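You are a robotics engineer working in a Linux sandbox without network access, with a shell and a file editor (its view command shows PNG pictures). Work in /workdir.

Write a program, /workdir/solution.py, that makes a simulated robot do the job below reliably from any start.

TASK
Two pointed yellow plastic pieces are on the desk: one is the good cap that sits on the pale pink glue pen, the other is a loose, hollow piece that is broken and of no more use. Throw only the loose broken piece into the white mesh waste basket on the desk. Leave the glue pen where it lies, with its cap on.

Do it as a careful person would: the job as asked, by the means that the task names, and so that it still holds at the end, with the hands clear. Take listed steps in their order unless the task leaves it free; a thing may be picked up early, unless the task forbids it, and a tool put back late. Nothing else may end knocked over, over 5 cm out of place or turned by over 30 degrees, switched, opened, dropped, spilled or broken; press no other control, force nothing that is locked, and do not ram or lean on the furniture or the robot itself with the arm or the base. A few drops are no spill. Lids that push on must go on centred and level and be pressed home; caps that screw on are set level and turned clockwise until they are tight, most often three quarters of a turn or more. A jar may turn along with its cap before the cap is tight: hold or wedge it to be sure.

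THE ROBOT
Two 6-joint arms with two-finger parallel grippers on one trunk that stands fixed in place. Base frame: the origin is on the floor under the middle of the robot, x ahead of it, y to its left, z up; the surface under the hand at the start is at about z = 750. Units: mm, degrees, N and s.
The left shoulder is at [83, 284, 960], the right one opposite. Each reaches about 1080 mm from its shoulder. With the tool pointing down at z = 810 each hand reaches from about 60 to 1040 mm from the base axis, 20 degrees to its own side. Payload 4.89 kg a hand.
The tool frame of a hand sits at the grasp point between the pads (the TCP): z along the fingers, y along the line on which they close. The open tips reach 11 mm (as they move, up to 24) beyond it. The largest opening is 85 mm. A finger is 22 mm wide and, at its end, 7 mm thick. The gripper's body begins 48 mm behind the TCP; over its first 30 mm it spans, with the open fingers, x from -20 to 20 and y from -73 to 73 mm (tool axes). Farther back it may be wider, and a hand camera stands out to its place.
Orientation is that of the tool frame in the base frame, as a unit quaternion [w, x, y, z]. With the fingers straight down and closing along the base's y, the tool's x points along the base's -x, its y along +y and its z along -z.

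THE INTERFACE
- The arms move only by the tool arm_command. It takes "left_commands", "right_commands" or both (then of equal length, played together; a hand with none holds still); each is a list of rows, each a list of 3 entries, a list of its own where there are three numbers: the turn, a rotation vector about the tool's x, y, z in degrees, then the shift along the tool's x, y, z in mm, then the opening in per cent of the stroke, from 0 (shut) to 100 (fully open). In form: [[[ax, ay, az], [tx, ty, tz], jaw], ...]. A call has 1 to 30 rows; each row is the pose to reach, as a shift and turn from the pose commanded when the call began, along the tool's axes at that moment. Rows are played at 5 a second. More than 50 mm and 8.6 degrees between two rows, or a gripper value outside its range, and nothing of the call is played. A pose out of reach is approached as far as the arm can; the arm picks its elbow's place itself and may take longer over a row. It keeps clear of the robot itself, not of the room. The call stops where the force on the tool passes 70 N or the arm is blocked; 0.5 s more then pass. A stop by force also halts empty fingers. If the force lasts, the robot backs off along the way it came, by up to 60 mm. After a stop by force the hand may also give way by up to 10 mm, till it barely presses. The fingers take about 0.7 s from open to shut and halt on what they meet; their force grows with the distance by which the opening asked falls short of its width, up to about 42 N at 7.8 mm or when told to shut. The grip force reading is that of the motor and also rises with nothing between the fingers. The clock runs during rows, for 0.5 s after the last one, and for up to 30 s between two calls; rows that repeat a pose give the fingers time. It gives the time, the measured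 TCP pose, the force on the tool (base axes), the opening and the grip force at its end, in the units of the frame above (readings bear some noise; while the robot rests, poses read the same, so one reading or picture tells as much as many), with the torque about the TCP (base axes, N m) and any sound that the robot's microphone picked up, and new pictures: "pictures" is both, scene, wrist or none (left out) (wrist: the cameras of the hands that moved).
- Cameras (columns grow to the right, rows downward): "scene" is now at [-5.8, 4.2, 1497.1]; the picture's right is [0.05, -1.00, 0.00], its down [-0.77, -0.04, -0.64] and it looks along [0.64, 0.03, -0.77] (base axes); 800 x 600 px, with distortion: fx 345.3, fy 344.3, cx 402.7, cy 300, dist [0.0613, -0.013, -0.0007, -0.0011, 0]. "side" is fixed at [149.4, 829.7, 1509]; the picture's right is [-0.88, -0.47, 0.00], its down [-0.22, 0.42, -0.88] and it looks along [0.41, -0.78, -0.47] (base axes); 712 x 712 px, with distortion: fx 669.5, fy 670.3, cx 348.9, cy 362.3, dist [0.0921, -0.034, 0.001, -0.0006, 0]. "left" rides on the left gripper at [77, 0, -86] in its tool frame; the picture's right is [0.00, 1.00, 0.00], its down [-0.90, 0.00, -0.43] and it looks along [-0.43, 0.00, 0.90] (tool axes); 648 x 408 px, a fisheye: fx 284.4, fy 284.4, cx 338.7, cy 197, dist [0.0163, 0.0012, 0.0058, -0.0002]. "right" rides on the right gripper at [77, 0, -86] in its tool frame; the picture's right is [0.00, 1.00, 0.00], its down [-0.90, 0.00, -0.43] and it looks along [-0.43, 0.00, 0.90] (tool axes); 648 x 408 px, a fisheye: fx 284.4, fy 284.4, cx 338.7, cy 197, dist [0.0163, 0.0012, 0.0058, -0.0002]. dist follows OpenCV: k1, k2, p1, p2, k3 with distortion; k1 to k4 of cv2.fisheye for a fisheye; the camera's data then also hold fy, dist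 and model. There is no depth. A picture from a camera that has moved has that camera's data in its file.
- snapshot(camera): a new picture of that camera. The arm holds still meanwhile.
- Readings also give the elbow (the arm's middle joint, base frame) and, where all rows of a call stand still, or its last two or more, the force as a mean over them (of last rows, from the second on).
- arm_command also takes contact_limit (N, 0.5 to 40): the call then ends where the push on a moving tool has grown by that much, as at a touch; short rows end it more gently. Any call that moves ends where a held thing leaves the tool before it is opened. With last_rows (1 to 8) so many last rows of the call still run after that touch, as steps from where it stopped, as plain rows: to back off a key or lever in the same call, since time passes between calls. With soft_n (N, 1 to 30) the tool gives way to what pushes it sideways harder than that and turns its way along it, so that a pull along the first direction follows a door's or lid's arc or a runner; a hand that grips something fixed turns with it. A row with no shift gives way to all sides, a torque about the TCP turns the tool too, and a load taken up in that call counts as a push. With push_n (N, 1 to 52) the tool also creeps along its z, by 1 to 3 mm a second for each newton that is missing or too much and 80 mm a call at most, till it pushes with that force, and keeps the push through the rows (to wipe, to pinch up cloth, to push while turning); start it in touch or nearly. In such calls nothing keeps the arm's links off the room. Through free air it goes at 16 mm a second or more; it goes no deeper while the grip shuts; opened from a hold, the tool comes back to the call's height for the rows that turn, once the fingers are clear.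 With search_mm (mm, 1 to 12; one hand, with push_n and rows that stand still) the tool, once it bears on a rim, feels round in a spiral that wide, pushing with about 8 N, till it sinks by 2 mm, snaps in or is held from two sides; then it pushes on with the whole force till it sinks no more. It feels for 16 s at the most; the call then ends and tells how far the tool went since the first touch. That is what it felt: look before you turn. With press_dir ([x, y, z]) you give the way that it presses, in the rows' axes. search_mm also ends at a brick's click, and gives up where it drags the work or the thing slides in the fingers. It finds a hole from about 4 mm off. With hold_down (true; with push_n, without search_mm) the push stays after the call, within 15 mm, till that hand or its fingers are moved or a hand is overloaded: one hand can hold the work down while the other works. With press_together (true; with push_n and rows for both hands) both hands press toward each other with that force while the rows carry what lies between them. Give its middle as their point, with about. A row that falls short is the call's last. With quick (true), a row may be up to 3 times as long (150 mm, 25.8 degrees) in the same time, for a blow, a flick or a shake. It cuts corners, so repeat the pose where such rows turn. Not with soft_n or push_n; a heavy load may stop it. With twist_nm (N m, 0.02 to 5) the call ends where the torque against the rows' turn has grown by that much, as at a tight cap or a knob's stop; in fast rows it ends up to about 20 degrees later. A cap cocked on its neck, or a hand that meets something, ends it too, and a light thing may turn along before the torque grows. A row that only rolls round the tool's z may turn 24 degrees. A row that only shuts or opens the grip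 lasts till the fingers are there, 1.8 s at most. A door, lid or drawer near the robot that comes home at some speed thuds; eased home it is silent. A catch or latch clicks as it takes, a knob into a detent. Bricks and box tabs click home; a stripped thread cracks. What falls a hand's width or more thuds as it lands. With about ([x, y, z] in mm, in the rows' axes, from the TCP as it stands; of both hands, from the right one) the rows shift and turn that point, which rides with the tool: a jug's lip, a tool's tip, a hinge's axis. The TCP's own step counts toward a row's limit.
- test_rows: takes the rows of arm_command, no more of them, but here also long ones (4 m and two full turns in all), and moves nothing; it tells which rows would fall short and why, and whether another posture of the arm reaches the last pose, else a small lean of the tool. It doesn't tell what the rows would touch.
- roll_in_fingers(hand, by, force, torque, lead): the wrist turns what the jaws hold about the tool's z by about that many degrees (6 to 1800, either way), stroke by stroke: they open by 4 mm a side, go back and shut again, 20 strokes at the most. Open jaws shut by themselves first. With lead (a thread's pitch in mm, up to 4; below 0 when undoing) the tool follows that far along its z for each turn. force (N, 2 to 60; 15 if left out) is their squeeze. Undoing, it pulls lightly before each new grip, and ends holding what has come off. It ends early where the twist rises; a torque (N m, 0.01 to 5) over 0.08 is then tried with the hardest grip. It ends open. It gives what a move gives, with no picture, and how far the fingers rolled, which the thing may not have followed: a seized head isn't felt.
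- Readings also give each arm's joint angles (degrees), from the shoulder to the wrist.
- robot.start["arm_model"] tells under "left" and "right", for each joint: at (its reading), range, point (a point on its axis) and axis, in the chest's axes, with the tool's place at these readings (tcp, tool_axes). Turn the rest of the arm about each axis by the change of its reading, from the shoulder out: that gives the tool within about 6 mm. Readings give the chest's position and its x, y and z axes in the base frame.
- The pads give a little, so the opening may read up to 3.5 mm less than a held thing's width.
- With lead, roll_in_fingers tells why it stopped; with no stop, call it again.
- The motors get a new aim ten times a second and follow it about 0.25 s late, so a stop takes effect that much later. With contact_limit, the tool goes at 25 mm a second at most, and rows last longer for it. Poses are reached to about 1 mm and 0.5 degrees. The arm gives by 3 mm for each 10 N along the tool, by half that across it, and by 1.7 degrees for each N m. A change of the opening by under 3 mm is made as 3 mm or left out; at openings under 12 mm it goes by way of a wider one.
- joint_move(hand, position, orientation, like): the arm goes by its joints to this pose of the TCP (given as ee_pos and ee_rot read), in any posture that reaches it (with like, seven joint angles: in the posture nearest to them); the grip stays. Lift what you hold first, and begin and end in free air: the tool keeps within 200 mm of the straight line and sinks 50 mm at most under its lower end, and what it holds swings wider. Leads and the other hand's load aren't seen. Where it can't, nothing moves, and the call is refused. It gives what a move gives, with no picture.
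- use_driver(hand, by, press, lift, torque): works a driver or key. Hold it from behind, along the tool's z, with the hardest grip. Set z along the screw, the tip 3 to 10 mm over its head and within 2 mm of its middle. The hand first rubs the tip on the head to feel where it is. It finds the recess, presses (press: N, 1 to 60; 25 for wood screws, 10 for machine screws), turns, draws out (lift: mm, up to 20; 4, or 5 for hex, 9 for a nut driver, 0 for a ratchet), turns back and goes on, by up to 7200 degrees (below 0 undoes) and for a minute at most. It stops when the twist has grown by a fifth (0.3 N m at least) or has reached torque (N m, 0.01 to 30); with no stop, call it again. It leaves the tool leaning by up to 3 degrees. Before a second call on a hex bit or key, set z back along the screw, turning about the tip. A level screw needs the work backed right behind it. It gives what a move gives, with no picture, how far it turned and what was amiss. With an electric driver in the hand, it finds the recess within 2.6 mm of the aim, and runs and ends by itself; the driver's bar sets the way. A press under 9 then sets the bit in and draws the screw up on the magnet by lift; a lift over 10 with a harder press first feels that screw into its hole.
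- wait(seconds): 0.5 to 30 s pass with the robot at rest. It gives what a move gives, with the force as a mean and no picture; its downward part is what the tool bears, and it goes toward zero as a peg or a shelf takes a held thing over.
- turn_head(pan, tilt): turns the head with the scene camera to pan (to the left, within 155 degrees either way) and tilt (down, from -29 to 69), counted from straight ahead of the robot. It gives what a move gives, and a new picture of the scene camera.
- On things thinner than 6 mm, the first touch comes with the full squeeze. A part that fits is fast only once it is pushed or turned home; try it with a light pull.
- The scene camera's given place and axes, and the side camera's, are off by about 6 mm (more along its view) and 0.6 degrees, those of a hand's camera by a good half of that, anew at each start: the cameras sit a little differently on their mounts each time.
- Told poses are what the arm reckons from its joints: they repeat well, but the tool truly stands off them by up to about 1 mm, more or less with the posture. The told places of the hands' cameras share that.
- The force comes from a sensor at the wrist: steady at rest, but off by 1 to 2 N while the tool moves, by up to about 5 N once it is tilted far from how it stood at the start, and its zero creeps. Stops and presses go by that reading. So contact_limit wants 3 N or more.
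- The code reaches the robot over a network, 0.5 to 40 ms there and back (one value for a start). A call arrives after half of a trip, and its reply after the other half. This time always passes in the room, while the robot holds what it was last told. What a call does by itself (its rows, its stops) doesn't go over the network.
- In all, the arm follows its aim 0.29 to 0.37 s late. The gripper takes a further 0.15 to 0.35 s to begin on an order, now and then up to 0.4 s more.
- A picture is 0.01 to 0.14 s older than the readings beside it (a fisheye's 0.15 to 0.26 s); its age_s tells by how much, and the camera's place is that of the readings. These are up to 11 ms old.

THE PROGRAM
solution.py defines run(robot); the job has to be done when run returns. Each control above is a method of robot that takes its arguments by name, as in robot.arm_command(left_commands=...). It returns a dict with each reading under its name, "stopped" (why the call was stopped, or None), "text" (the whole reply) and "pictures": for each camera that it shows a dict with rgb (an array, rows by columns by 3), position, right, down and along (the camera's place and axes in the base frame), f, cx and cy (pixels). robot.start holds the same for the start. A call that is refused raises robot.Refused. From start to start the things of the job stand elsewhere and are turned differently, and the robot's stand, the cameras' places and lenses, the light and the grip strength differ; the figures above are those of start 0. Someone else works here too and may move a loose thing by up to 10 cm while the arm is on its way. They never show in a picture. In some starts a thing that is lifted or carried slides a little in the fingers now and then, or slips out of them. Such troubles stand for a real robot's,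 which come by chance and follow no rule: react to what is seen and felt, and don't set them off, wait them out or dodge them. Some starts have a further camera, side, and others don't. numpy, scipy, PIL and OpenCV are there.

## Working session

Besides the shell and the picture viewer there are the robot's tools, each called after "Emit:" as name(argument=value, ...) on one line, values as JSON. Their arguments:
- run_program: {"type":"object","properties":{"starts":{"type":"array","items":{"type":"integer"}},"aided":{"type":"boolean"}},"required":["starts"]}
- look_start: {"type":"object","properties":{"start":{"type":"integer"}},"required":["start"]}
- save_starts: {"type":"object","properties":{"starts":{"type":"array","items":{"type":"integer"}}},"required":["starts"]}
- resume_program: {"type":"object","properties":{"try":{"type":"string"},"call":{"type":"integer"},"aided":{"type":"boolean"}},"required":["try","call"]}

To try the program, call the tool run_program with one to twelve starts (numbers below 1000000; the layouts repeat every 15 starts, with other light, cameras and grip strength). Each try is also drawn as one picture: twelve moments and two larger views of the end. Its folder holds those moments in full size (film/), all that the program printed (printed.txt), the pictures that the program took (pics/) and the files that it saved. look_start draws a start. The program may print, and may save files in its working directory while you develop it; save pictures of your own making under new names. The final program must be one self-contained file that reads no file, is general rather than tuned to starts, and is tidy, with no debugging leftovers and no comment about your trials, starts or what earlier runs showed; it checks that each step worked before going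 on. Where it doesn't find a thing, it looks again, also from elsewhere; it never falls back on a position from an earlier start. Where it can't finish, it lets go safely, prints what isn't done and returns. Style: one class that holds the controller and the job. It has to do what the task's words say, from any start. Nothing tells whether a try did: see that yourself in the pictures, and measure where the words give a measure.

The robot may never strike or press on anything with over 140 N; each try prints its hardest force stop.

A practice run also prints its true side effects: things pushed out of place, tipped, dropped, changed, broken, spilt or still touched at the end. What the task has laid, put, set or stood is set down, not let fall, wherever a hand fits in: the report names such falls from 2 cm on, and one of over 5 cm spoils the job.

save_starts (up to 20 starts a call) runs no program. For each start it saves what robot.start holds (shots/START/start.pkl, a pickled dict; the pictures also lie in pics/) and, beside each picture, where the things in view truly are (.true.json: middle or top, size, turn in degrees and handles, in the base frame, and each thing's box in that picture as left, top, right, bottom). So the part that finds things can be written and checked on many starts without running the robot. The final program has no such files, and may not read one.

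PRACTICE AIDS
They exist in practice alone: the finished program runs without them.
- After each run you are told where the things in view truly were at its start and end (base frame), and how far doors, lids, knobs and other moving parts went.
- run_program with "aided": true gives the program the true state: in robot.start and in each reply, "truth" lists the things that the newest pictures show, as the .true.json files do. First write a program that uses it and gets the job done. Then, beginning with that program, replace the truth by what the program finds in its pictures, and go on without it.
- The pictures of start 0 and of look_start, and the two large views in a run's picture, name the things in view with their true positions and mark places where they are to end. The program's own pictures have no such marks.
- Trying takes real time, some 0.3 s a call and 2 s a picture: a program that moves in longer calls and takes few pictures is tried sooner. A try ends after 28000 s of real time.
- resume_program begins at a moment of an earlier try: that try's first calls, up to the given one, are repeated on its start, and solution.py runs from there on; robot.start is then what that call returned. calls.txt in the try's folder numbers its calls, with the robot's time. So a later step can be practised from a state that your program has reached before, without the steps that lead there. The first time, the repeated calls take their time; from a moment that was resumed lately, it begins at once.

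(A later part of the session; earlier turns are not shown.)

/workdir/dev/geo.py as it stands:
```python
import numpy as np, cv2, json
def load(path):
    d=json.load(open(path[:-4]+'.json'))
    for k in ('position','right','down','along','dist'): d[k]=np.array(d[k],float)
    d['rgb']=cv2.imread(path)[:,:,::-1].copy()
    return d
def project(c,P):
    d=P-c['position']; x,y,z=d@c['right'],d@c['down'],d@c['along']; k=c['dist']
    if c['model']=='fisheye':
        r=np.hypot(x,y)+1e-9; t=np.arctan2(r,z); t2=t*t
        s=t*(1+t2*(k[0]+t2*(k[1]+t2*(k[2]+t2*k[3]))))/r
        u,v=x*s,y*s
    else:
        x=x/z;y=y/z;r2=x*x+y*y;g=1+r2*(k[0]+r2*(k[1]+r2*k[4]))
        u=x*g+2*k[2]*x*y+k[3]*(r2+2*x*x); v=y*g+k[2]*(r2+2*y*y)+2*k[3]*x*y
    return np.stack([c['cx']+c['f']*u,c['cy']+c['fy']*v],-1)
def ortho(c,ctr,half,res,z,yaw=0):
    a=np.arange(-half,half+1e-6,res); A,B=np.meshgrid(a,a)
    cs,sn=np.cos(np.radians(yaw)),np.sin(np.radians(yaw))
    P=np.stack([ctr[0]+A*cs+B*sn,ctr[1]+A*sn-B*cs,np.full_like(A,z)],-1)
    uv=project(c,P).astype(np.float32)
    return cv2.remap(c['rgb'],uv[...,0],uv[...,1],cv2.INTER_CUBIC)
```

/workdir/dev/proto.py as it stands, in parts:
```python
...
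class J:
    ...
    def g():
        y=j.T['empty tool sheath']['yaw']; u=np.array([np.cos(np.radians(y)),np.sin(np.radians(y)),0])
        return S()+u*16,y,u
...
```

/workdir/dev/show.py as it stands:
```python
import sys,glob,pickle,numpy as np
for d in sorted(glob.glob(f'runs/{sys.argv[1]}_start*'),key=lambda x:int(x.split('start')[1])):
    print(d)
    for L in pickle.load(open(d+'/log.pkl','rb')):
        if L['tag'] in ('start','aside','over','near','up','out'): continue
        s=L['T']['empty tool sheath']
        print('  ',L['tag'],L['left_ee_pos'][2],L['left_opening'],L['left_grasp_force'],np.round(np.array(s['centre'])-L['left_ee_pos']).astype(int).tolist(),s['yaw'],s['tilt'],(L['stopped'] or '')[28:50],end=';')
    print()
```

Emit:
run_program(starts=[10,12,13,14,21,22,24,25], aided=true)

```text
start 10: the program ran to its end; ended at 28 s after 14 calls; force stops 0; side effects: none; picture: runs/006_start10/film.png
truly, at the start (base frame, mm): empty tool sheath middle [816.0, 338.0, 754.0], turned -55.0 degrees; waste paper basket middle [473.0, -147.0, 895.0], turned 4.0 degrees; glue pen middle [848.0, 350.0, 757.0], turned -147.0 degrees
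truly, at the end (base frame, mm): empty tool sheath middle [485.0, -146.0, 761.0], turned -66.0 degrees; waste paper basket middle [473.0, -147.0, 895.0], turned 4.0 degrees; glue pen middle [848.0, 350.0, 757.0], turned -147.0 degrees; journal pen middle [662.0, -129.0, 756.0], turned 2.0 degrees; pen cap middle [666.0, -186.0, 756.0], turned 2.0 degrees; album ring middle [726.0, -218.0, 752.0], turned -90.0 degrees; album ring half middle [727.0, -248.0, 752.0], turned to 0.0 degrees (shut 0.0, open 100.0); tweezer leg middle [726.0, -17.0, 754.0], turned to -0.0 degrees (shut 0.0, open 3.0); leaf-shaped ink pad lid middle [777.0, -98.0, 763.0], turned -117.0 degrees; tweezers middle [734.0, -23.0, 750.0], turned -47.0 degrees; leaf-shaped ink pad middle [777.0, -98.0, 757.0], turned -117.0 degrees
truly, parts that move: tape runner roller turns from 0 (shut) to 360 (open) degrees: -0 at the start, -0 to -0 on the way, -0 at the end; brayer drum turns from 0 (shut) to 360 (open) degrees: -0 at the start, -0 to -0 on the way, -0 at the end; album ring half turns from 0 (shut) to 100 (open) degrees: 0 at the start, 0 to 0 on the way, 0 at the end; tweezer leg turns from 0 (shut) to 3 (open) degrees: -0 at the start, -0 to -0 on the way, -0 at the end

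start 12: the program ran to its end; ended at 29 s after 14 calls; force stops 0; side effects: none; picture: runs/006_start12/film.png
truly, at the start (base frame, mm): empty tool sheath middle [816.0, 388.0, 754.0], turned -55.0 degrees; waste paper basket middle [485.0, -97.0, 895.0], turned 11.0 degrees; glue pen middle [848.0, 400.0, 757.0], turned -147.0 degrees
truly, at the end (base frame, mm): empty tool sheath middle [497.0, -103.0, 761.0], turned -130.0 degrees; waste paper basket middle [485.0, -97.0, 895.0], turned 11.0 degrees; glue pen middle [848.0, 400.0, 757.0], turned -147.0 degrees; journal pen middle [662.0, -79.0, 756.0], turned 2.0 degrees; pen cap middle [666.0, -136.0, 756.0], turned 2.0 degrees; album ring middle [726.0, -168.0, 752.0], turned -90.0 degrees; album ring half middle [727.0, -198.0, 752.0], turned to 0.0 degrees (shut 0.0, open 100.0); tweezer leg middle [726.0, 33.0, 754.0], turned to -0.0 degrees (shut 0.0, open 3.0); leaf-shaped ink pad lid middle [777.0, -48.0, 763.0], turned -117.0 degrees; tweezers middle [734.0, 27.0, 750.0], turned -47.0 degrees; leaf-shaped ink pad middle [777.0, -48.0, 757.0], turned -117.0 degrees; metal charm middle [778.0, -16.0, 752.0], turned -94.0 degrees
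truly, parts that move: brayer drum turns from 0 (shut) to 360 (open) degrees: -0 at the start, -0 to -0 on the way, -0 at the end; tape runner roller turns from 0 (shut) to 360 (open) degrees: -0 at the start, -0 to -0 on the way, -0 at the end; tweezer leg turns from 0 (shut) to 3 (open) degrees: -0 at the start, -0 to -0 on the way, -0 at the end; album ring half turns from 0 (shut) to 100 (open) degrees: 0 at the start, 0 to 0 on the way, 0 at the end

start 13: the program ran to its end; ended at 32 s after 16 calls; force stops 0; side effects: none; picture: runs/006_start13/film.png
truly, at the start (base frame, mm): empty tool sheath middle [766.0, 288.0, 754.0], turned -55.0 degrees; waste paper basket middle [414.0, -77.0, 895.0], turned -98.0 degrees; glue pen middle [798.0, 300.0, 757.0], turned -147.0 degrees
truly, at the end (base frame, mm): empty tool sheath middle [418.0, -81.0, 758.0], turned -74.0 degrees; waste paper basket middle [414.0, -77.0, 895.0], turned -98.0 degrees; glue pen middle [798.0, 300.0, 757.0], turned -147.0 degrees; journal pen middle [612.0, -179.0, 756.0], turned 2.0 degrees; tweezer leg middle [676.0, -67.0, 754.0], turned to -0.0 degrees (shut 0.0, open 3.0); brayer drum middle [625.0, 85.0, 763.0], turned to -0.0 degrees (shut 0.0, open 360.0); pen cap middle [616.0, -236.0, 756.0], turned 2.0 degrees; tweezers middle [684.0, -72.0, 750.0], turned -47.0 degrees; leaf-shaped ink pad lid middle [727.0, -148.0, 763.0], turned -117.0 degrees
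truly, parts that move: brayer drum turns from 0 (shut) to 360 (open) degrees: -0 at the start, -0 to -0 on the way, -0 at the end; tape runner roller turns from 0 (shut) to 360 (open) degrees: -0 at the start, -0 to -0 on the way, -0 at the end; tweezer leg turns from 0 (shut) to 3 (open) degrees: -0 at the start, -0 to -0 on the way, -0 at the end

start 14: the program ran to its end; ended at 30 s after 16 calls; force stops 0; side effects: none; picture: runs/006_start14/film.png
truly, at the start (base frame, mm): empty tool sheath middle [766.0, 388.0, 754.0], turned -55.0 degrees; waste paper basket middle [420.0, -36.0, 895.0], turned -90.0 degrees; glue pen middle [798.0, 400.0, 757.0], turned -147.0 degrees
truly, at the end (base frame, mm): empty tool sheath middle [741.0, 371.0, 754.0], turned -56.0 degrees; waste paper basket middle [420.0, -36.0, 895.0], turned -90.0 degrees; glue pen middle [798.0, 400.0, 757.0], turned -147.0 degrees; journal pen middle [612.0, -79.0, 756.0], turned 2.0 degrees; pen cap middle [616.0, -136.0, 756.0], turned 2.0 degrees; tweezer leg middle [676.0, 33.0, 754.0], turned to -0.0 degrees (shut 0.0, open 3.0); tweezers middle [684.0, 28.0, 750.0], turned -47.0 degrees; leaf-shaped ink pad lid middle [727.0, -47.0, 763.0], turned -117.0 degrees; album ring middle [676.0, -168.0, 752.0], turned -90.0 degrees; brayer drum middle [625.0, 185.0, 763.0], turned to -0.0 degrees (shut 0.0, open 360.0); leaf-shaped ink pad middle [727.0, -48.0, 757.0], turned -117.0 degrees
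truly, parts that move: brayer drum turns from 0 (shut) to 360 (open) degrees: -0 at the start, -0 to -0 on the way, -0 at the end; tape runner roller turns from 0 (shut) to 360 (open) degrees: -0 at the start, -0 to -0 on the way, 0 at the end; tweezer leg turns from 0 (shut) to 3 (open) degrees: -0 at the start, -0 to -0 on the way, -0 at the end; album ring half turns from 0 (shut) to 100 (open) degrees: 0 at the start, 0 to 0 on the way, 0 at the end

start 21: the program ran to its end; ended at 29 s after 14 calls; force stops 0; side effects: none; picture: runs/006_start21/film.png
truly, at the start (base frame, mm): empty tool sheath middle [816.0, 388.0, 754.0], turned -55.0 degrees; waste paper basket middle [471.0, -92.0, 895.0], turned -5.0 degrees; glue pen middle [848.0, 400.0, 757.0], turned -147.0 degrees
truly, at the end (base frame, mm): empty tool sheath middle [484.0, -97.0, 758.0], turned -97.0 degrees; waste paper basket middle [471.0, -92.0, 895.0], turned -5.0 degrees; glue pen middle [848.0, 400.0, 757.0], turned -147.0 degrees; journal pen middle [662.0, -79.0, 756.0], turned 2.0 degrees; pen cap middle [666.0, -136.0, 756.0], turned 2.0 degrees; album ring middle [726.0, -168.0, 752.0], turned -90.0 degrees; album ring half middle [727.0, -198.0, 752.0], turned to 0.0 degrees (shut 0.0, open 100.0); tweezer leg middle [726.0, 33.0, 754.0], turned to -0.0 degrees (shut 0.0, open 3.0); tweezers middle [734.0, 27.0, 750.0], turned -47.0 degrees; leaf-shaped ink pad lid middle [777.0, -48.0, 763.0], turned -117.0 degrees; leaf-shaped ink pad middle [777.0, -48.0, 757.0], turned -117.0 degrees
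truly, parts that move: brayer drum turns from 0 (shut) to 360 (open) degrees: -0 at the start, -0 to -0 on the way, -0 at the end; tape runner roller turns from 0 (shut) to 360 (open) degrees: -0 at the start, -0 to -0 on the way, -0 at the end; album ring half turns from 0 (shut) to 100 (open) degrees: 0 at the start, 0 to 0 on the way, 0 at the end; tweezer leg turns from 0 (shut) to 3 (open) degrees: -0 at the start, -0 to -0 on the way, -0 at the end

start 22: the program ran to its end; ended at 29 s after 14 calls; force stops 0; side effects: none; picture: runs/006_start22/film.png
truly, at the start (base frame, mm): empty tool sheath middle [766.0, 338.0, 754.0], turned -55.0 degrees; waste paper basket middle [431.0, 10.0, 895.0], turned -87.0 degrees; glue pen middle [798.0, 350.0, 757.0], turned -147.0 degrees
truly, at the end (base frame, mm): empty tool sheath middle [437.0, 9.0, 758.0], turned -94.0 degrees; waste paper basket middle [431.0, 10.0, 895.0], turned -87.0 degrees; glue pen middle [798.0, 350.0, 757.0], turned -147.0 degrees; brayer drum middle [625.0, 135.0, 763.0], turned to -0.0 degrees (shut 0.0, open 360.0); journal pen middle [612.0, -129.0, 756.0], turned 2.0 degrees; tweezer leg middle [676.0, -17.0, 754.0], turned to -0.0 degrees (shut 0.0, open 3.0); tweezers middle [684.0, -22.0, 750.0], turned -47.0 degrees; pen cap middle [616.0, -186.0, 756.0], turned 2.0 degrees; brayer roller middle [625.0, 205.0, 758.0], turned -90.0 degrees; leaf-shaped ink pad lid middle [727.0, -98.0, 763.0], turned -117.0 degrees
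truly, parts that move: brayer drum turns from 0 (shut) to 360 (open) degrees: -0 at the start, -0 to -0 on the way, -0 at the end; tape runner roller turns from 0 (shut) to 360 (open) degrees: -0 at the start, -0 to -0 on the way, -0 at the end; tweezer leg turns from 0 (shut) to 3 (open) degrees: -0 at the start, -0 to -0 on the way, -0 at the end

start 24: the program ran to its end; ended at 29 s after 14 calls; force stops 0; side effects: none; picture: runs/006_start24/film.png
truly, at the start (base frame, mm): empty tool sheath middle [766.0, 338.0, 754.0], turned -55.0 degrees; waste paper basket middle [417.0, 0.0, 895.0], turned 96.0 degrees; glue pen middle [798.0, 350.0, 757.0], turned -147.0 degrees
truly, at the end (base frame, mm): empty tool sheath middle [724.0, 336.0, 754.0], turned -124.0 degrees; waste paper basket middle [417.0, 0.0, 895.0], turned 96.0 degrees; glue pen middle [798.0, 350.0, 757.0], turned -147.0 degrees; journal pen middle [612.0, -129.0, 756.0], turned 2.0 degrees; brayer drum middle [625.0, 135.0, 763.0], turned to -0.0 degrees (shut 0.0, open 360.0); tweezer leg middle [676.0, -17.0, 754.0], turned to -0.0 degrees (shut 0.0, open 3.0); tweezers middle [684.0, -22.0, 750.0], turned -47.0 degrees; pen cap middle [616.0, -186.0, 756.0], turned 2.0 degrees
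truly, parts that move: brayer drum turns from 0 (shut) to 360 (open) degrees: -0 at the start, -0 to -0 on the way, -0 at the end; tape runner roller turns from 0 (shut) to 360 (open) degrees: -0 at the start, -0 to -0 on the way, -0 at the end; tweezer leg turns from 0 (shut) to 3 (open) degrees: -0 at the start, -0 to -0 on the way, -0 at the end

start 25: the program ran to its end; ended at 28 s after 14 calls; force stops 0; side effects: none; picture: runs/006_start25/film.png
truly, at the start (base frame, mm): empty tool sheath middle [816.0, 338.0, 754.0], turned -55.0 degrees; waste paper basket middle [473.0, -147.0, 895.0], turned 4.0 degrees; glue pen middle [848.0, 350.0, 757.0], turned -147.0 degrees
truly, at the end (base frame, mm): empty tool sheath middle [483.0, -149.0, 758.0], turned -100.0 degrees; waste paper basket middle [473.0, -147.0, 895.0], turned 4.0 degrees; glue pen middle [848.0, 350.0, 757.0], turned -147.0 degrees; journal pen middle [662.0, -129.0, 756.0], turned 2.0 degrees; pen cap middle [666.0, -186.0, 756.0], turned 2.0 degrees; album ring middle [726.0, -218.0, 752.0], turned -90.0 degrees; album ring half middle [727.0, -248.0, 752.0], turned to 0.0 degrees (shut 0.0, open 100.0); tweezer leg middle [726.0, -17.0, 754.0], turned to -0.0 degrees (shut 0.0, open 3.0); tweezers middle [734.0, -23.0, 750.0], turned -47.0 degrees; leaf-shaped ink pad lid middle [777.0, -98.0, 763.0], turned -117.0 degrees; leaf-shaped ink pad middle [777.0, -98.0, 757.0], turned -117.0 degrees
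truly, parts that move: brayer drum turns from 0 (shut) to 360 (open) degrees: -0 at the start, -0 to -0 on the way, -0 at the end; tape runner roller turns from 0 (shut) to 360 (open) degrees: -0 at the start, -0 to -0 on the way, -0 at the end; album ring half turns from 0 (shut) to 100 (open) degrees: 0 at the start, 0 to 0 on the way, 0 at the end; tweezer leg turns from 0 (shut) to 3 (open) degrees: -0 at the start, -0 to -0 on the way, -0 at the end
```

```bash
cd /workdir; python dev/show.py 006
```

```text
runs/006_start10
   hover 819.2 66.4 0.0 [-2, -1, -65] -55.0 0 ;   low 789.1 66.4 0.1 [-2, -1, -35] -55.0 0 ;   touch 767.7 66.4 0.0 [-3, -1, -14] -55.0 0 : the force on the too;   shut 769.9 58.8 18.9 [-2, -1, -16] -55.0 0 ;   lift 829.7 58.8 18.2 [-2, -1, -16] -55.0 0 ;   rise 1120.4 58.8 18.9 [-3, 0, -15] -90.0 0 ;   carry 1120.3 58.8 18.3 [-3, 0, -15] -90.0 0 ;   in 980.5 58.8 19.0 [-3, 1, -16] -90.0 0 ;   open 980.6 72.4 0.0 [3, 1, -220] -66.0 90 ;
runs/006_start12
   hover 819.9 66.4 0.1 [-2, -2, -66] -55.0 0 ;   low 790.1 66.4 0.1 [-2, -2, -36] -55.0 0 ;   touch 767.4 66.4 0.2 [-2, -2, -13] -55.0 0 ): the force on the to;   shut 769.8 58.9 22.6 [-3, -2, -16] -55.0 0 ;   lift 830.2 58.9 21.7 [-2, -2, -15] -55.0 0 ;   rise 1120.2 58.9 22.9 [-4, 0, -15] -89.0 0 ;   carry 1119.8 58.9 22.8 [-3, 0, -16] -89.0 0 ;   in 980.3 58.9 22.4 [-3, 0, -15] -89.0 0 ;   open 980.3 71.9 0.0 [2, -6, -219] -130.0 90 ;
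runs/006_start13
   hover 820.1 66.3 0.0 [-20, -27, -66] -57.0 0 ;   low 790.4 66.3 0.1 [-20, -28, -36] -57.0 0 ;   hover 820.1 66.3 0.1 [-3, -2, -66] -57.0 0 ;   low 790.2 66.3 0.1 [-2, -2, -36] -57.0 0 ;   touch 767.2 66.3 0.1 [-3, -2, -13] -57.0 0 ): the force on the to;   shut 770.2 58.8 18.4 [-3, -1, -16] -57.0 0 ;   lift 830.5 58.8 18.5 [-2, -1, -16] -57.0 0 ;   rise 1120.1 58.8 18.4 [-3, 0, -16] -90.0 0 ;   carry 1119.6 58.8 18.7 [-3, 0, -16] -90.0 0 ;   in 980.1 58.8 18.9 [-2, 0, -15] -90.0 0 ;   open 980.1 72.3 0.0 [-6, -4, -222] -74.0 0 ;
runs/006_start14
   hover 819.3 66.4 0.1 [-27, -19, -65] -56.0 0 ;   low 789.8 66.4 0.0 [-28, -18, -36] -56.0 0 ;   hover 820.1 66.4 0.0 [-2, -1, -66] -56.0 0 ;   low 789.5 66.4 0.0 [-2, -1, -36] -56.0 0 ;   touch 780.9 66.4 0.1 [-2, -1, -27] -56.0 0 : the force on the too;   shut 783.2 53.2 0.0 [-3, -1, -29] -56.0 0 ;   lift 830.4 53.2 0.1 [-2, -2, -76] -56.0 0 ;   rise 1120.8 53.2 0.0 [48, -2, -367] -56.0 0 ;   carry 1121.0 53.2 0.1 [301, 406, -367] -56.0 0 ;   in 980.7 53.2 0.1 [311, 407, -227] -56.0 0 ;   open 980.8 72.5 0.0 [311, 407, -227] -56.0 0 ;
runs/006_start21
   hover 820.6 66.2 0.1 [-3, -2, -67] -55.0 0 ;   low 790.2 66.2 0.0 [-3, -2, -36] -55.0 0 ;   touch 767.5 66.2 0.3 [-2, -2, -14] -55.0 0 ): the force on the to;   shut 769.7 58.7 19.4 [-3, -2, -16] -55.0 0 ;   lift 830.1 58.7 19.2 [-3, -2, -15] -55.0 0 ;   rise 1120.1 58.7 19.3 [-3, 1, -15] -90.0 0 ;   carry 1120.0 58.7 18.8 [-4, 0, -15] -90.0 0 ;   in 979.9 58.7 18.7 [-3, 0, -15] -90.0 0 ;   open 979.9 72.4 0.2 [4, -5, -222] -97.0 0 ;
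runs/006_start22
   hover 820.2 66.5 0.1 [-3, -2, -66] -55.0 0 ;   low 789.8 66.5 0.0 [-2, -2, -36] -55.0 0 ;   touch 766.4 66.5 0.1 [-2, -2, -12] -55.0 0 ): the force on the to;   shut 768.5 58.8 21.6 [-3, -3, -14] -55.0 0 ;   lift 829.8 58.8 23.0 [-3, -2, -14] -55.0 0 ;   rise 1120.6 58.8 21.5 [-4, 0, -15] -90.0 0 ;   carry 1120.6 58.8 22.7 [-4, 0, -15] -90.0 0 ;   in 980.4 58.8 21.5 [-3, 0, -14] -90.0 0 ;   open 980.1 72.0 0.0 [-3, -1, -222] -94.0 0 ;
runs/006_start24
   hover 819.7 66.4 0.1 [-2, -2, -66] -55.0 0 ;   low 789.5 66.4 0.0 [-2, -2, -36] -55.0 0 ;   touch 767.3 66.4 0.3 [-2, -2, -13] -55.0 0 ): the force on the to;   shut 769.4 58.9 28.7 [-2, -2, -15] -55.0 0 ;   lift 830.1 58.9 28.3 [-2, -2, -15] -55.0 0 ;   rise 1119.5 53.7 0.4 [-2, -3, -354] -105.0 23 : the held thing left ;   carry 1119.9 53.2 0.1 [286, 337, -366] -124.0 0 ;   in 979.5 53.2 0.0 [295, 337, -226] -124.0 0 ;   open 979.6 72.4 0.0 [295, 337, -226] -124.0 0 ;
runs/006_start25
   hover 820.2 66.2 0.0 [-2, -1, -66] -55.0 0 ;   low 790.3 66.2 0.0 [-2, -1, -36] -55.0 0 ;   touch 767.4 66.2 0.1 [-3, -1, -13] -55.0 0 ): the force on the to;   shut 769.6 58.8 30.5 [-2, -1, -16] -55.0 0 ;   lift 830.3 58.8 30.2 [-3, -2, -15] -55.0 0 ;   rise 1120.1 58.8 30.7 [-3, 0, -15] -90.0 0 ;   carry 1120.5 58.8 30.7 [-3, 0, -16] -90.0 0 ;   in 979.7 58.8 30.9 [-3, 0, -15] -90.0 0 ;   open 979.7 73.3 0.3 [0, -2, -222] -100.0 0 ;
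```

```bash
cd /workdir; cat > dev/data.py <<'E'
import glob,pickle,json,numpy as np,cv2,sys
sys.path.insert(0,'dev')
from geo import *
def shots(run,cam='left'):
    """yield (dir, log entry, picture) for a logged run"""
    for d in sorted(glob.glob(f'runs/{run}_start*'),key=lambda x:int(x.split('start')[1])):
        files=sorted(glob.glob(f'{d}/pics/*_{cam}.png'))
        Ls=[L for L in pickle.load(open(d+'/log.pkl','rb')) if cam in L['pics']]
        assert len(files)==len(Ls),(d,len(files),len(Ls))
        for f,L in zip(files,Ls): yield d,L,f
E
python -c "
import sys; sys.path.insert(0,'dev')
from data import *
o=[]
for run in ('003','006'):
  for d,L,f in shots(run):
    if L['tag']=='near':
        c=load(f); s=L['T']['empty tool sheath']['centre']
        im=ortho(c,s,100,200/319,757,-55)[:,:,::-1].copy()
        cv2.putText(im,d[5:],(5,15),0,.5,(0,255,0)); o.append(im[30:290,:320])
cv2.imwrite('pics/z.png',np.vstack([np.hstack(o[i:i+5]) for i in range(0,20,5)]))"
```

```text
(no output)
```

View /workdir/pics/z.png

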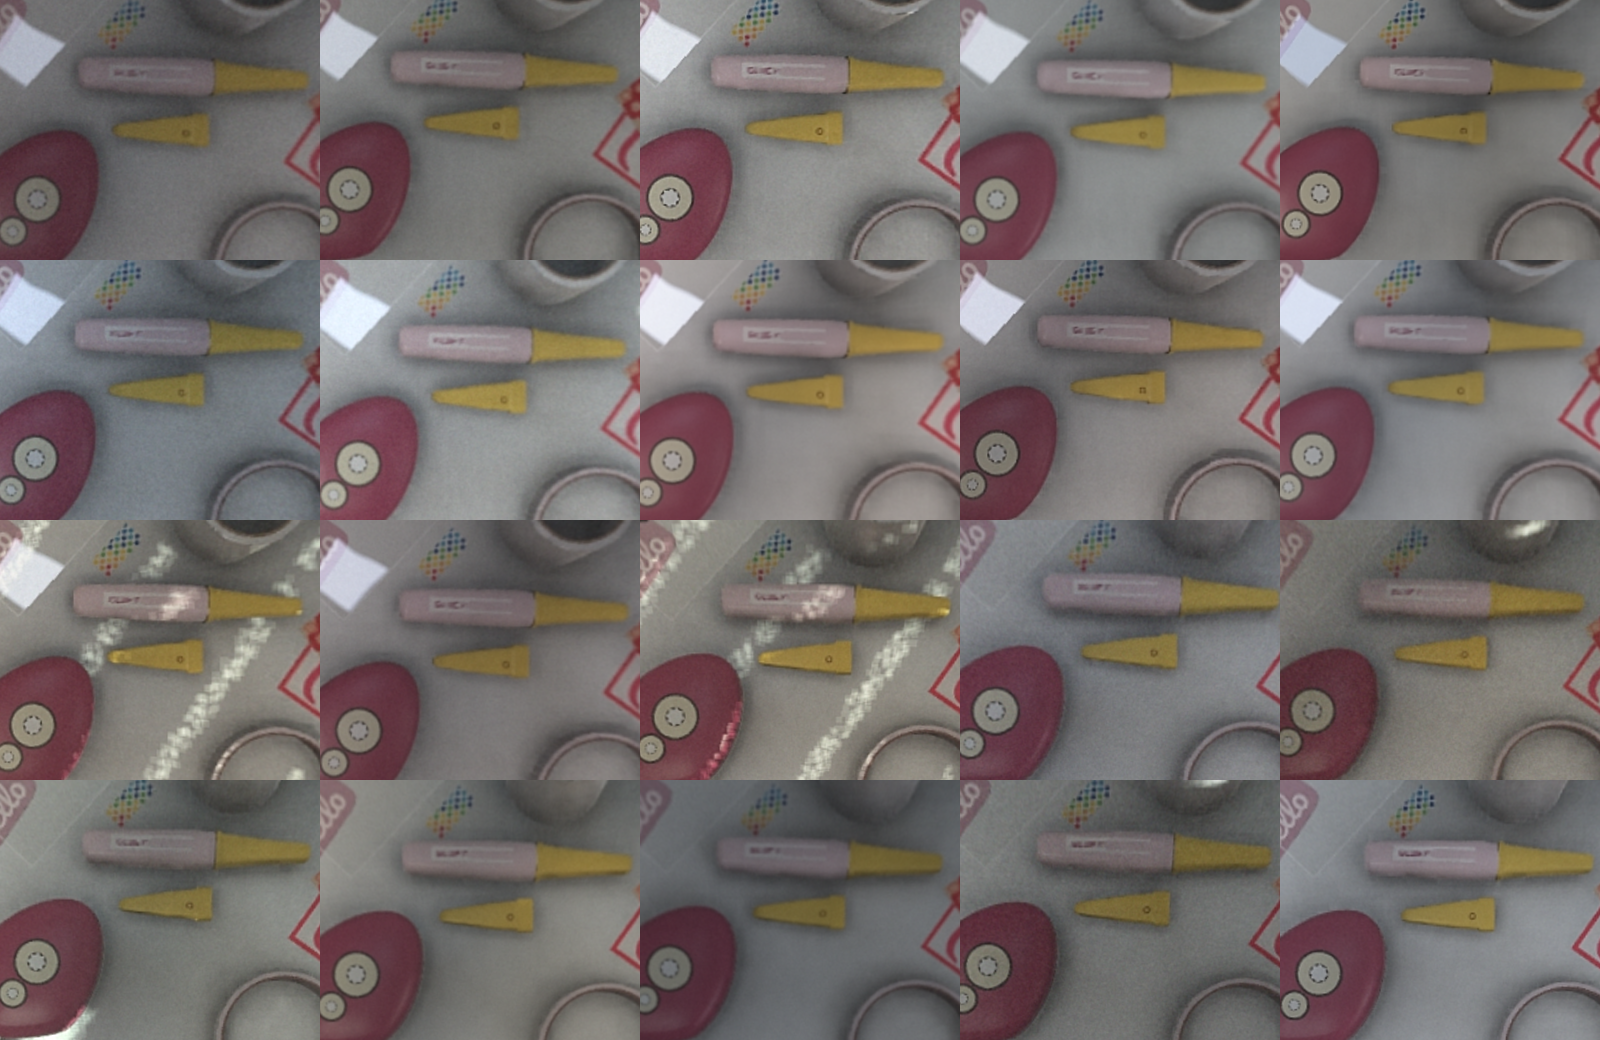

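```bash
cd /workdir; cat > dev/t1.py <<'E'
import sys; sys.path.insert(0,'dev')
from data import *
from scipy.spatial.transform import Rotation as Rot
np.set_printoptions(precision=2,suppress=True,linewidth=200)
for run in ('003','006'):
  for d,L,f in shots(run):
    if L['tag']=='over':
        c=load(f); s=np.array(L['T']['empty tool sheath']['centre']); 
        im=ortho(c,s,250,1,757,-55).astype(np.float32)
        im=cv2.GaussianBlur(im,(0,0),1)
        px=im.reshape(-1,3); px=px[px.min(1)>50]
        w=np.median(px/px.mean(1,keepdims=True),0); g=im/w
        y=g[245:256,255:275].reshape(-1,3).mean(0); p=g[212:221,210:275].reshape(-1,3).mean(0)
        q=L['left_ee_rot']; R=Rot.from_quat(q[1:]+q[:1])
        print(d[5:],w,y/y[0],p/p[0],c['f'],c['cx'],c['cy'],R.inv().apply(c['position']-L['left_ee_pos']),R.inv().apply(c['along']))
E
python dev/t1.py
python -c "
import sys; sys.path.insert(0,'dev')
from data import *
o=[]
for s in (1,6,10):
  for cam in ('scene','right','left'):
    c=load(f'shots/{s}/pics/000_{cam}.png'); b=[t for t in json.load(open(f'shots/{s}/pics/000_scene.true.json'))['things'] if 'basket' in t['name']][0]['centre']
    im=ortho(c,b,170,1,1036)[:,:,::-1].copy()
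    for a in range(0,360,30): cv2.circle(im,(int(170+126*np.cos(np.radians(a))),int(170+126*np.sin(np.radians(a)))),1,(0,0,255),-1)
    o.append(im)
cv2.imwrite('pics/z.png',np.vstack([np.hstack(o[i:i+3]) for i in range(0,9,3)]))"
```

```text
003_start0 [1.   0.99 1.  ] [1.   0.87 0.48] [1.   0.91 0.93] 284.4 338.7 197.0 [ 77.    0.2 -84.4] [-0.43  0.    0.9 ]
003_start1 [1.   1.01 0.99] [1.   0.87 0.5 ] [1.   0.91 0.93] 284.4 338.7 197.0 [ 76.6   0.  -84.1] [-0.43  0.    0.9 ]
003_start2 [1.   1.   0.99] [1.   0.86 0.48] [1.   0.91 0.93] 284.4 338.7 197.0 [ 76.73   0.12 -84.75] [-0.43 -0.    0.9 ]
003_start3 [0.99 1.01 1.01] [1.   0.85 0.46] [1.   0.91 0.93] 284.4 338.7 197.0 [ 76.7   0.1 -85.1] [-0.43 -0.    0.9 ]
003_start4 [1.01 1.   0.99] [1.   0.86 0.46] [1.   0.91 0.93] 284.4 338.7 197.0 [ 77.    -0.05 -84.4 ] [-0.43  0.    0.9 ]
003_start5 [0.95 1.   1.05] [1.   0.86 0.46] [1.   0.91 0.93] 284.4 338.7 197.0 [ 77.27  -0.1  -85.05] [-0.43 -0.    0.9 ]
003_start6 [0.99 1.   1.01] [1.   0.91 0.64] [1.   0.92 0.95] 284.4 338.7 197.0 [ 77.    -0.08 -84.6 ] [-0.43 -0.    0.9 ]
003_start7 [1.02 0.99 0.98] [1.   0.87 0.48] [1.   0.91 0.93] 284.4 338.7 197.0 [ 76.7    0.05 -84.5 ] [-0.43  0.    0.9 ]
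003_start8 [1.02 0.99 0.99] [1.   0.87 0.5 ] [1.   0.92 0.95] 284.4 338.7 197.0 [ 76.57  -0.1  -84.35] [-0.43 -0.    0.9 ]
003_start9 [0.99 1.   1.01] [1.   0.86 0.48] [1.   0.91 0.93] 284.4 338.7 197.0 [ 76.67   0.02 -84.65] [-0.43 -0.    0.9 ]
003_start10 [1.03 1.01 0.95] [1.  0.9 0.6] [1.   0.92 0.94] 284.4 338.7 197.0 [ 76.97  -0.42 -84.45] [-0.43  0.    0.9 ]
003_start11 [1.02 0.99 0.99] [1.   0.9  0.63] [1.   0.92 0.94] 284.4 338.7 197.0 [ 76.8   -0.25 -84.9 ] [-0.43  0.    0.9 ]
006_start10 [1.03 1.01 0.95] [1.  0.9 0.6] [1.   0.92 0.94] 284.4 338.7 197.0 [ 77.07  -0.52 -84.45] [-0.43  0.    0.9 ]
006_start12 [0.98 1.   1.03] [1.   0.86 0.49] [1.   0.91 0.93] 284.4 338.7 197.0 [ 76.6   -0.24 -85.  ] [-0.43  0.    0.9 ]
006_start13 [1.03 1.01 0.96] [1.   0.87 0.48] [1.   0.93 0.96] 284.4 338.7 197.0 [ 76.7   -0.27 -84.8 ] [-0.43 -0.    0.9 ]
006_start14 [1.   1.02 0.98] [1.   0.86 0.48] [1.   0.9  0.92] 284.4 338.7 197.0 [ 77.07   0.23 -84.15] [-0.43  0.    0.9 ]
006_start21 [1.02 1.01 0.97] [1.   0.88 0.57] [1.   0.91 0.93] 284.4 338.7 197.0 [ 77.    0.2 -84.6] [-0.43  0.    0.9 ]
006_start22 [0.97 1.   1.03] [1.   0.86 0.46] [1.   0.9  0.92] 284.4 338.7 197.0 [ 76.74   0.1  -84.99] [-0.43  0.    0.9 ]
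006_start24 [0.99 1.01 1.  ] [1.   0.85 0.45] [1.   0.9  0.93] 284.4 338.7 197.0 [ 76.9   -0.35 -84.8 ] [-0.43 -0.    0.9 ]
006_start25 [0.97 1.   1.03] [1.   0.88 0.54] [1.   0.91 0.93] 284.4 338.7 197.0 [ 77.    0.  -85.1] [-0.43 -0.    0.9 ]
```

View /workdir/pics/z.png

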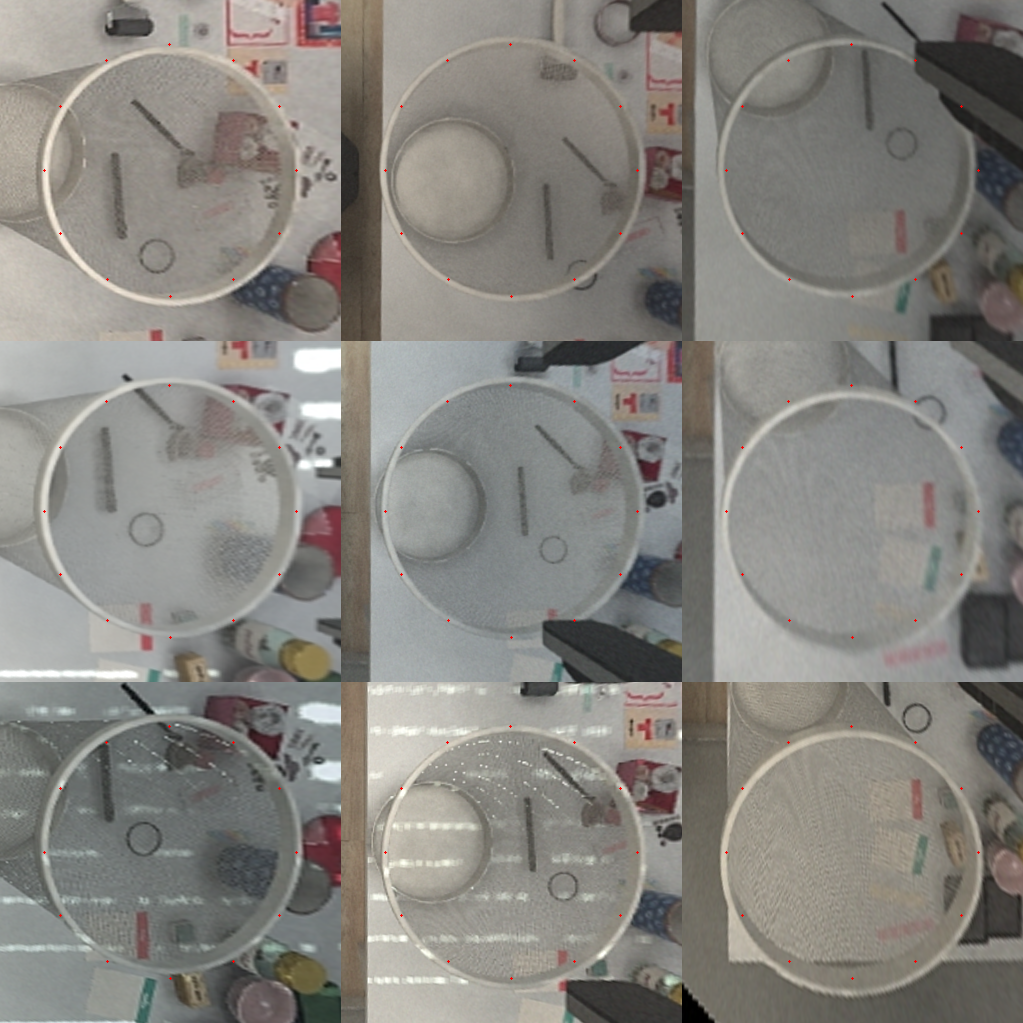

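```bash
cd /workdir; cat > dev/vis.py <<'E'
import numpy as np, cv2
from geo import project
from scipy import ndimage, optimize
from scipy.spatial.transform import Rotation as Rot
def reach(w): return np.interp(w,[0,17,28,43,66,85],[24.4,24.4,23.8,22.3,17.4,11.2])
def sample(img,uv):
    return ndimage.map_coordinates(img,[uv[...,1],uv[...,0]],order=1,mode='nearest')
def outline(w):
    tip=reach(w); pts=[]
    for s in (-1,1):
        h=w/2
        pts+=[((x,s*h,tip),(0,-s,0)) for x in np.linspace(-7,7,4)]
        pts+=[((-11,s*h,tip-d),(0,-s,0)) for d in np.linspace(5,23,4)]
        pts+=[((10,s*(h+d),tip-1),(.8,0,.6)) for d in np.linspace(2,5,4)]
        pts+=[((7.5,s*(h+d),tip-4),(.8,0,.6)) for d in np.linspace(9,11,2)]
        pts+=[((7.5,s*(h+14),tip-d),(0,s,0)) for d in np.linspace(10,22,4)]
    return np.array(pts).transpose(1,0,2)
def fit(views,verbose=False):
    a=np.arange(-9,9.1,.75); G=np.stack(np.meshgrid(a,a,a),-1).reshape(-1,3)
    def score(G):
        tot=0
        for c,p,R,w in views:
            g=np.log(cv2.GaussianBlur(c['rgb'].max(2).astype(np.float32),(0,0),.7)+10)
            P,N=outline(w)
            f=lambda Q:sample(g,project(c,p+(Q[None]-G[:,None])@R.as_matrix().T))
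            tot=tot+np.clip(f(P+.6*N)-f(P-.6*N),-.5,.5).mean(1)
        return tot/len(views)
    b=G[score(G).argmax()]
    G=b+G/9; s=score(G)
    return G[s.argmax()],s.max()
def plane(c,ctr,half,res,z):
    a=np.arange(-half,half+res/2,res); X,Y=np.meshgrid(ctr[0]+a,ctr[1]+a)
    P=np.dstack([X,Y,np.full_like(X,z)])
    uv=project(c,P).astype(np.float32)
    uv[(P-c['position'])@c['along']<=0]=-9
    return cv2.remap(c['rgb'].astype(np.float32),uv[...,0],uv[...,1],cv2.INTER_LINEAR),P[...,:2]
def colours(im):
    im=cv2.GaussianBlur(im,(0,0),.8)
    px=im[im.min(2)>50]
    im=im/np.median(px/px.mean(1,keepdims=True),0)
    r,g,b=im.transpose(2,0,1); 
    return r,g,b
def pieces(c,ctr,half,res=.7,z=755):
    im,XY=plane(c,ctr,half,res,z)
    r,g,b=colours(im)
    yel=((g-b)>.2*r+3)&((r-g)<.75*(g-b))&(r>.97*g)
    pink=cv2.blur((r-g)/(r+10),(5,5)); bl=cv2.blur((b-g)/(r+10),(5,5))
    pink=(pink>.04)&(pink<.17)&(bl>-.03)
    yel=ndimage.binary_fill_holes(ndimage.binary_opening(yel,iterations=1))
    lab,n=ndimage.label(yel); out=[]
    for i,sl in enumerate(ndimage.find_objects(lab),1):
        P=XY[sl][lab[sl]==i]; area=len(P)*res*res
        if not 150<area<4000: continue
        m=P.mean(0); u=np.linalg.eigh(np.cov(P.T))[1][:,1]
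        s=(P-m)@u
        lo,hi=np.percentile(s,[.3,99.7])
        if lo+hi>0: u=-u; s=-s; lo,hi=-hi,-lo
        t=(P-m)@[-u[1],u[0]]
        mid=m+u*(lo+hi)/2; L=hi-lo+res
        wid=[np.sum((s>lo+L*a)&(s<=lo+L*b_))*res*res/(L*(b_-a)) for a,b_ in((.1,.3),(.7,.95))]
        A,B=np.meshgrid(np.arange(6,70,2.),np.arange(-5,6,2.))
        Q=mid+(L/2+A[...,None])*u+B[...,None]*np.array([-u[1],u[0]])
        pk=sample(pink.astype(np.float32),(Q-XY[0,0])/res).mean()
        col=np.array([x[sl][lab[sl]==i].mean() for x in (r,g,b)])
        out.append(dict(mid=mid,yaw=np.degrees(np.arctan2(u[1],u[0])),L=L,w=np.array(wid),pink=pk,area=area,col=col[1:]/col[0]))
    return out
def basket(cs,ctr=(550,0),half=500,res=2.5):
    R=126;tot=0
    for c in cs:
        im,XY=plane(c,ctr,half,res/2,1036)
        g=np.log(cv2.GaussianBlur(im.min(2),(0,0),1.2)+10)[::2,::2]; XY=XY[::2,::2]
        acc=0
        for a in np.radians(np.arange(0,360,5)):
            d=np.array([np.cos(a),np.sin(a)])
            def at(r): return cv2.warpAffine(g,np.float32([[1,0,-r*d[0]/res],[0,1,-r*d[1]/res]]),g.shape[::-1],borderMode=cv2.BORDER_REPLICATE)
            acc=acc+np.clip(at(R)-np.maximum(at(R-8),at(R+8)),0,.08)/.08/72
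        tot=tot+acc
    tot=tot/len(cs)
    i=np.unravel_index(tot.argmax(),tot.shape)
    far=np.linalg.norm(XY-XY[i],axis=2)>30
    return XY[i],tot[i],tot[far].max()
E
cat > dev/t2.py <<'E'
import sys,time; sys.path.insert(0,'dev')
from data import *
from vis import *
import itertools
np.set_printoptions(precision=1,suppress=True,linewidth=200)
for run in ('003','006'):
  for d,grp in itertools.groupby(shots(run),key=lambda x:x[0]):
    grp=list(grp); V=[]
    for _,L,f in grp:
        q=L['left_ee_rot']; V.append((load(f),np.array(L['left_ee_pos']),Rot.from_quat(q[1:]+q[:1]),L['left_opening']))
    t=time.time();off,sc=fit(V[:3]); o2,_=fit(V[2:3]); 
    print(d[5:],off,round(sc,2),o2,end=' | ')
    for (_,L,f),(c,p,R,w) in zip(grp,V):
        if L['tag'] in('over','near','hover','low','touch'):
            c['position']=c['position']+R.apply(off)
            s=L['T']['empty tool sheath']
            ps=[x for x in pieces(c,s['centre'],130) if np.linalg.norm(x['mid']-s['centre'][:2])<15]
            if ps: x=ps[0]; print(L['tag'][0],R.inv().apply([*(x['mid']-s['centre'][:2]),0])[:2],'%.0f %.0f'%(x['yaw']-s['yaw'],x['L']),end=' ')
            else: print(L['tag'][0],'none',end=' ')
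    print()
E
python dev/t2.py
```

```text
003_start0 [ 2.3 -0.8  3. ] 0.38 [ 2.3 -0.8  2.8] | o [ 3.2 -1.1] 2 58 n [ 1.5 -1. ] -0 59 h [ 0.3 -0.2] 0 61 l [-0.2 -0.4] 0 61 
003_start1 [-1.6 -3.5 -1. ] 0.38 [-1.6 -3.6 -1. ] | o [ 2.3 -1. ] 1 57 n [2.5 1.1] -0 59 h [0.7 1.4] -0 61 l [1.2 1.5] 0 61 
003_start2 [-2.7 -0.4  2.3] 0.41 [-2.8 -0.8  2.3] | o [ 2.5 -0.4] 1 59 n [0.5 0.7] 0 60 h [-0.8  0.1] 0 61 l [-0.5 -0.1] 0 61 
003_start3 [ 0.1  2.3 -1.2] 0.39 [-0.2  2.1 -0.8] | o [-0.9 -0.4] 1 59 n [0.  1.1] -0 59 h [0.2 0.2] 0 61 l [0.6 0.2] -0 61 
003_start4 [ 2.5 -1.6 -5.8] 0.37 [ 2.2 -1.2 -5.3] | o [ 0.1 -1.5] 0 58 n [ 0.5 -0.1] -0 60 h [-0.4 -0.4] -0 61 l [-0.5 -0.3] -1 61 
003_start5 [ 0.3 -0.1 -0.2] 0.35 [ 0.5  0.  -0.1] | o [3.  0.1] 1 58 n [ 1.4 -0. ] 0 59 h [ 0.3 -0.2] 0 60 l [ 0.4 -0.1] 0 61 
003_start6 [ 0.2  2.5 -1.8] 0.36 [ 0.4  2.6 -1.3] | o [ 0.9 -7.7] 2 57 n [-0.6 -1.8] -0 59 h [-0.5 -0.7] -0 60 l [-0.2 -0.9] -5 61 
003_start7 [-1.4  0.8  1.8] 0.4 [-1.6  0.7  1.5] | o [ 0.6 -1.6] 1 58 n [ 1.2 -0.4] 0 59 h [ 0.1 -0.2] 0 60 l [8.  0.2] -5 46 
003_start8 [ 2.2 -1.2 -3.1] 0.41 [ 1.8 -1.2 -2.7] | o [ 5. -1.] 0 59 n [1.7 0.7] -0 60 h [0.6 0.2] -0 61 l [0.6 0.4] -0 61 
003_start9 [-0.8 -1.8  1.4] 0.38 [-0.8 -1.7  1.7] | o [ 1.1 -1.4] 1 58 n [ 1.1 -0.5] -0 59 h [ 0.1 -0.6] -0 60 l [ 0.3 -0.2] -0 61 
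003_start10 [-1.4  2.3  0.3] 0.4 [-1.4  2.4  0.3] | o [ 2.8 -3.6] 1 59 n [ 0.8 -1.7] 0 60 h [-0.4 -1. ] 0 61 l [-0.5 -0.7] 0 61 
003_start11 [3.4 6.2 0.2] 0.36 [3.3 6.1 0. ] | o [ 4.6 -3.7] 1 58 n [ 1.8 -0.9] 0 60 h [ 0.7 -0.6] 0 61 l [ 0.2 -0.5] 0 61 
006_start10 [-1.3  2.2  0.2] 0.38 [-1.3  2.1  0.3] | o [ 2.8 -3.8] 1 59 n [ 3.3 -1.3] 1 58 h [ 1.6 -1.4] 1 59 l [ 2.  -1.5] 1 59 t [ 2.  -1.3] 1 59 
006_start12 [-0.4  5.2  5.3] 0.37 [-0.4  5.2  5.2] | o [ 1.  -1.5] 1 57 n [ 1.6 -1.1] 0 58 h [ 1.8 -1.1] 1 59 l [ 2.  -1.1] 1 59 t [ 2.  -1.5] 1 59 
006_start13 [ 1.6 -0.2 -2.8] 0.35 [ 1.3 -0.4 -3.6] | o [ 1.4 -2. ] 0 59 n [ 2.3 -1.3] 0 58 h [ 1.4 -1.6] 1 59 l [ 1.7 -1.3] 1 59 h [ 1.7 -1.9] 1 59 l [ 1.6 -1.7] 1 59 t [ 2.2 -1.1] 1 58 
006_start14 [ 4.9  2.8 -1.2] 0.36 [ 5.2  2.8 -0.9] | o [-1.8 -1.3] 1 58 n [ 0.3 -1.2] 1 58 h [-2.7 -2. ] 1 58 l [ 1.5 -1.7] 1 58 h [ 1.3 -1.9] 1 58 l [ 1.9 -1.8] 1 58 t [ 1.8 -1.8] 0 58 
006_start21 [-1.6  3.5  0.8] 0.4 [-1.4  3.4  0.4] | o [ 3.3 -1.5] 1 58 n [ 1.8 -1. ] 1 58 h [ 1.8 -0.9] 1 59 l [ 2.1 -1. ] 1 59 t [ 2.2 -1.4] -1 58 
006_start22 [ 2.1  0.2 -1.7] 0.36 [ 2.2  0.4 -1.8] | o [ 2.1 -0.7] 0 57 n [2.3 0.3] -0 58 h [2.2 0.4] 0 58 l [2.5 0. ] 0 58 t [ 3.1 -0.4] -0 58 
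006_start24 [2.  0.7 4.7] 0.39 [2.1 0.7 4.8] | o [ 0.9 -3.4] 1 59 n [ 1.9 -0.9] 0 58 h [ 2.  -0.8] 1 59 l [ 2.2 -0.8] 1 59 t [ 2.5 -0.9] -0 58 
006_start25 [-0.1  4.5 -0.2] 0.41 [-0.1  4.4 -0.2] | o [ 1.6 -2.5] 1 58 n [ 2.4 -1.1] 1 59 h [ 1.5 -1.3] 1 59 l [ 1.7 -1.2] 1 59 t [ 2.3 -1.3] 1 58 
```

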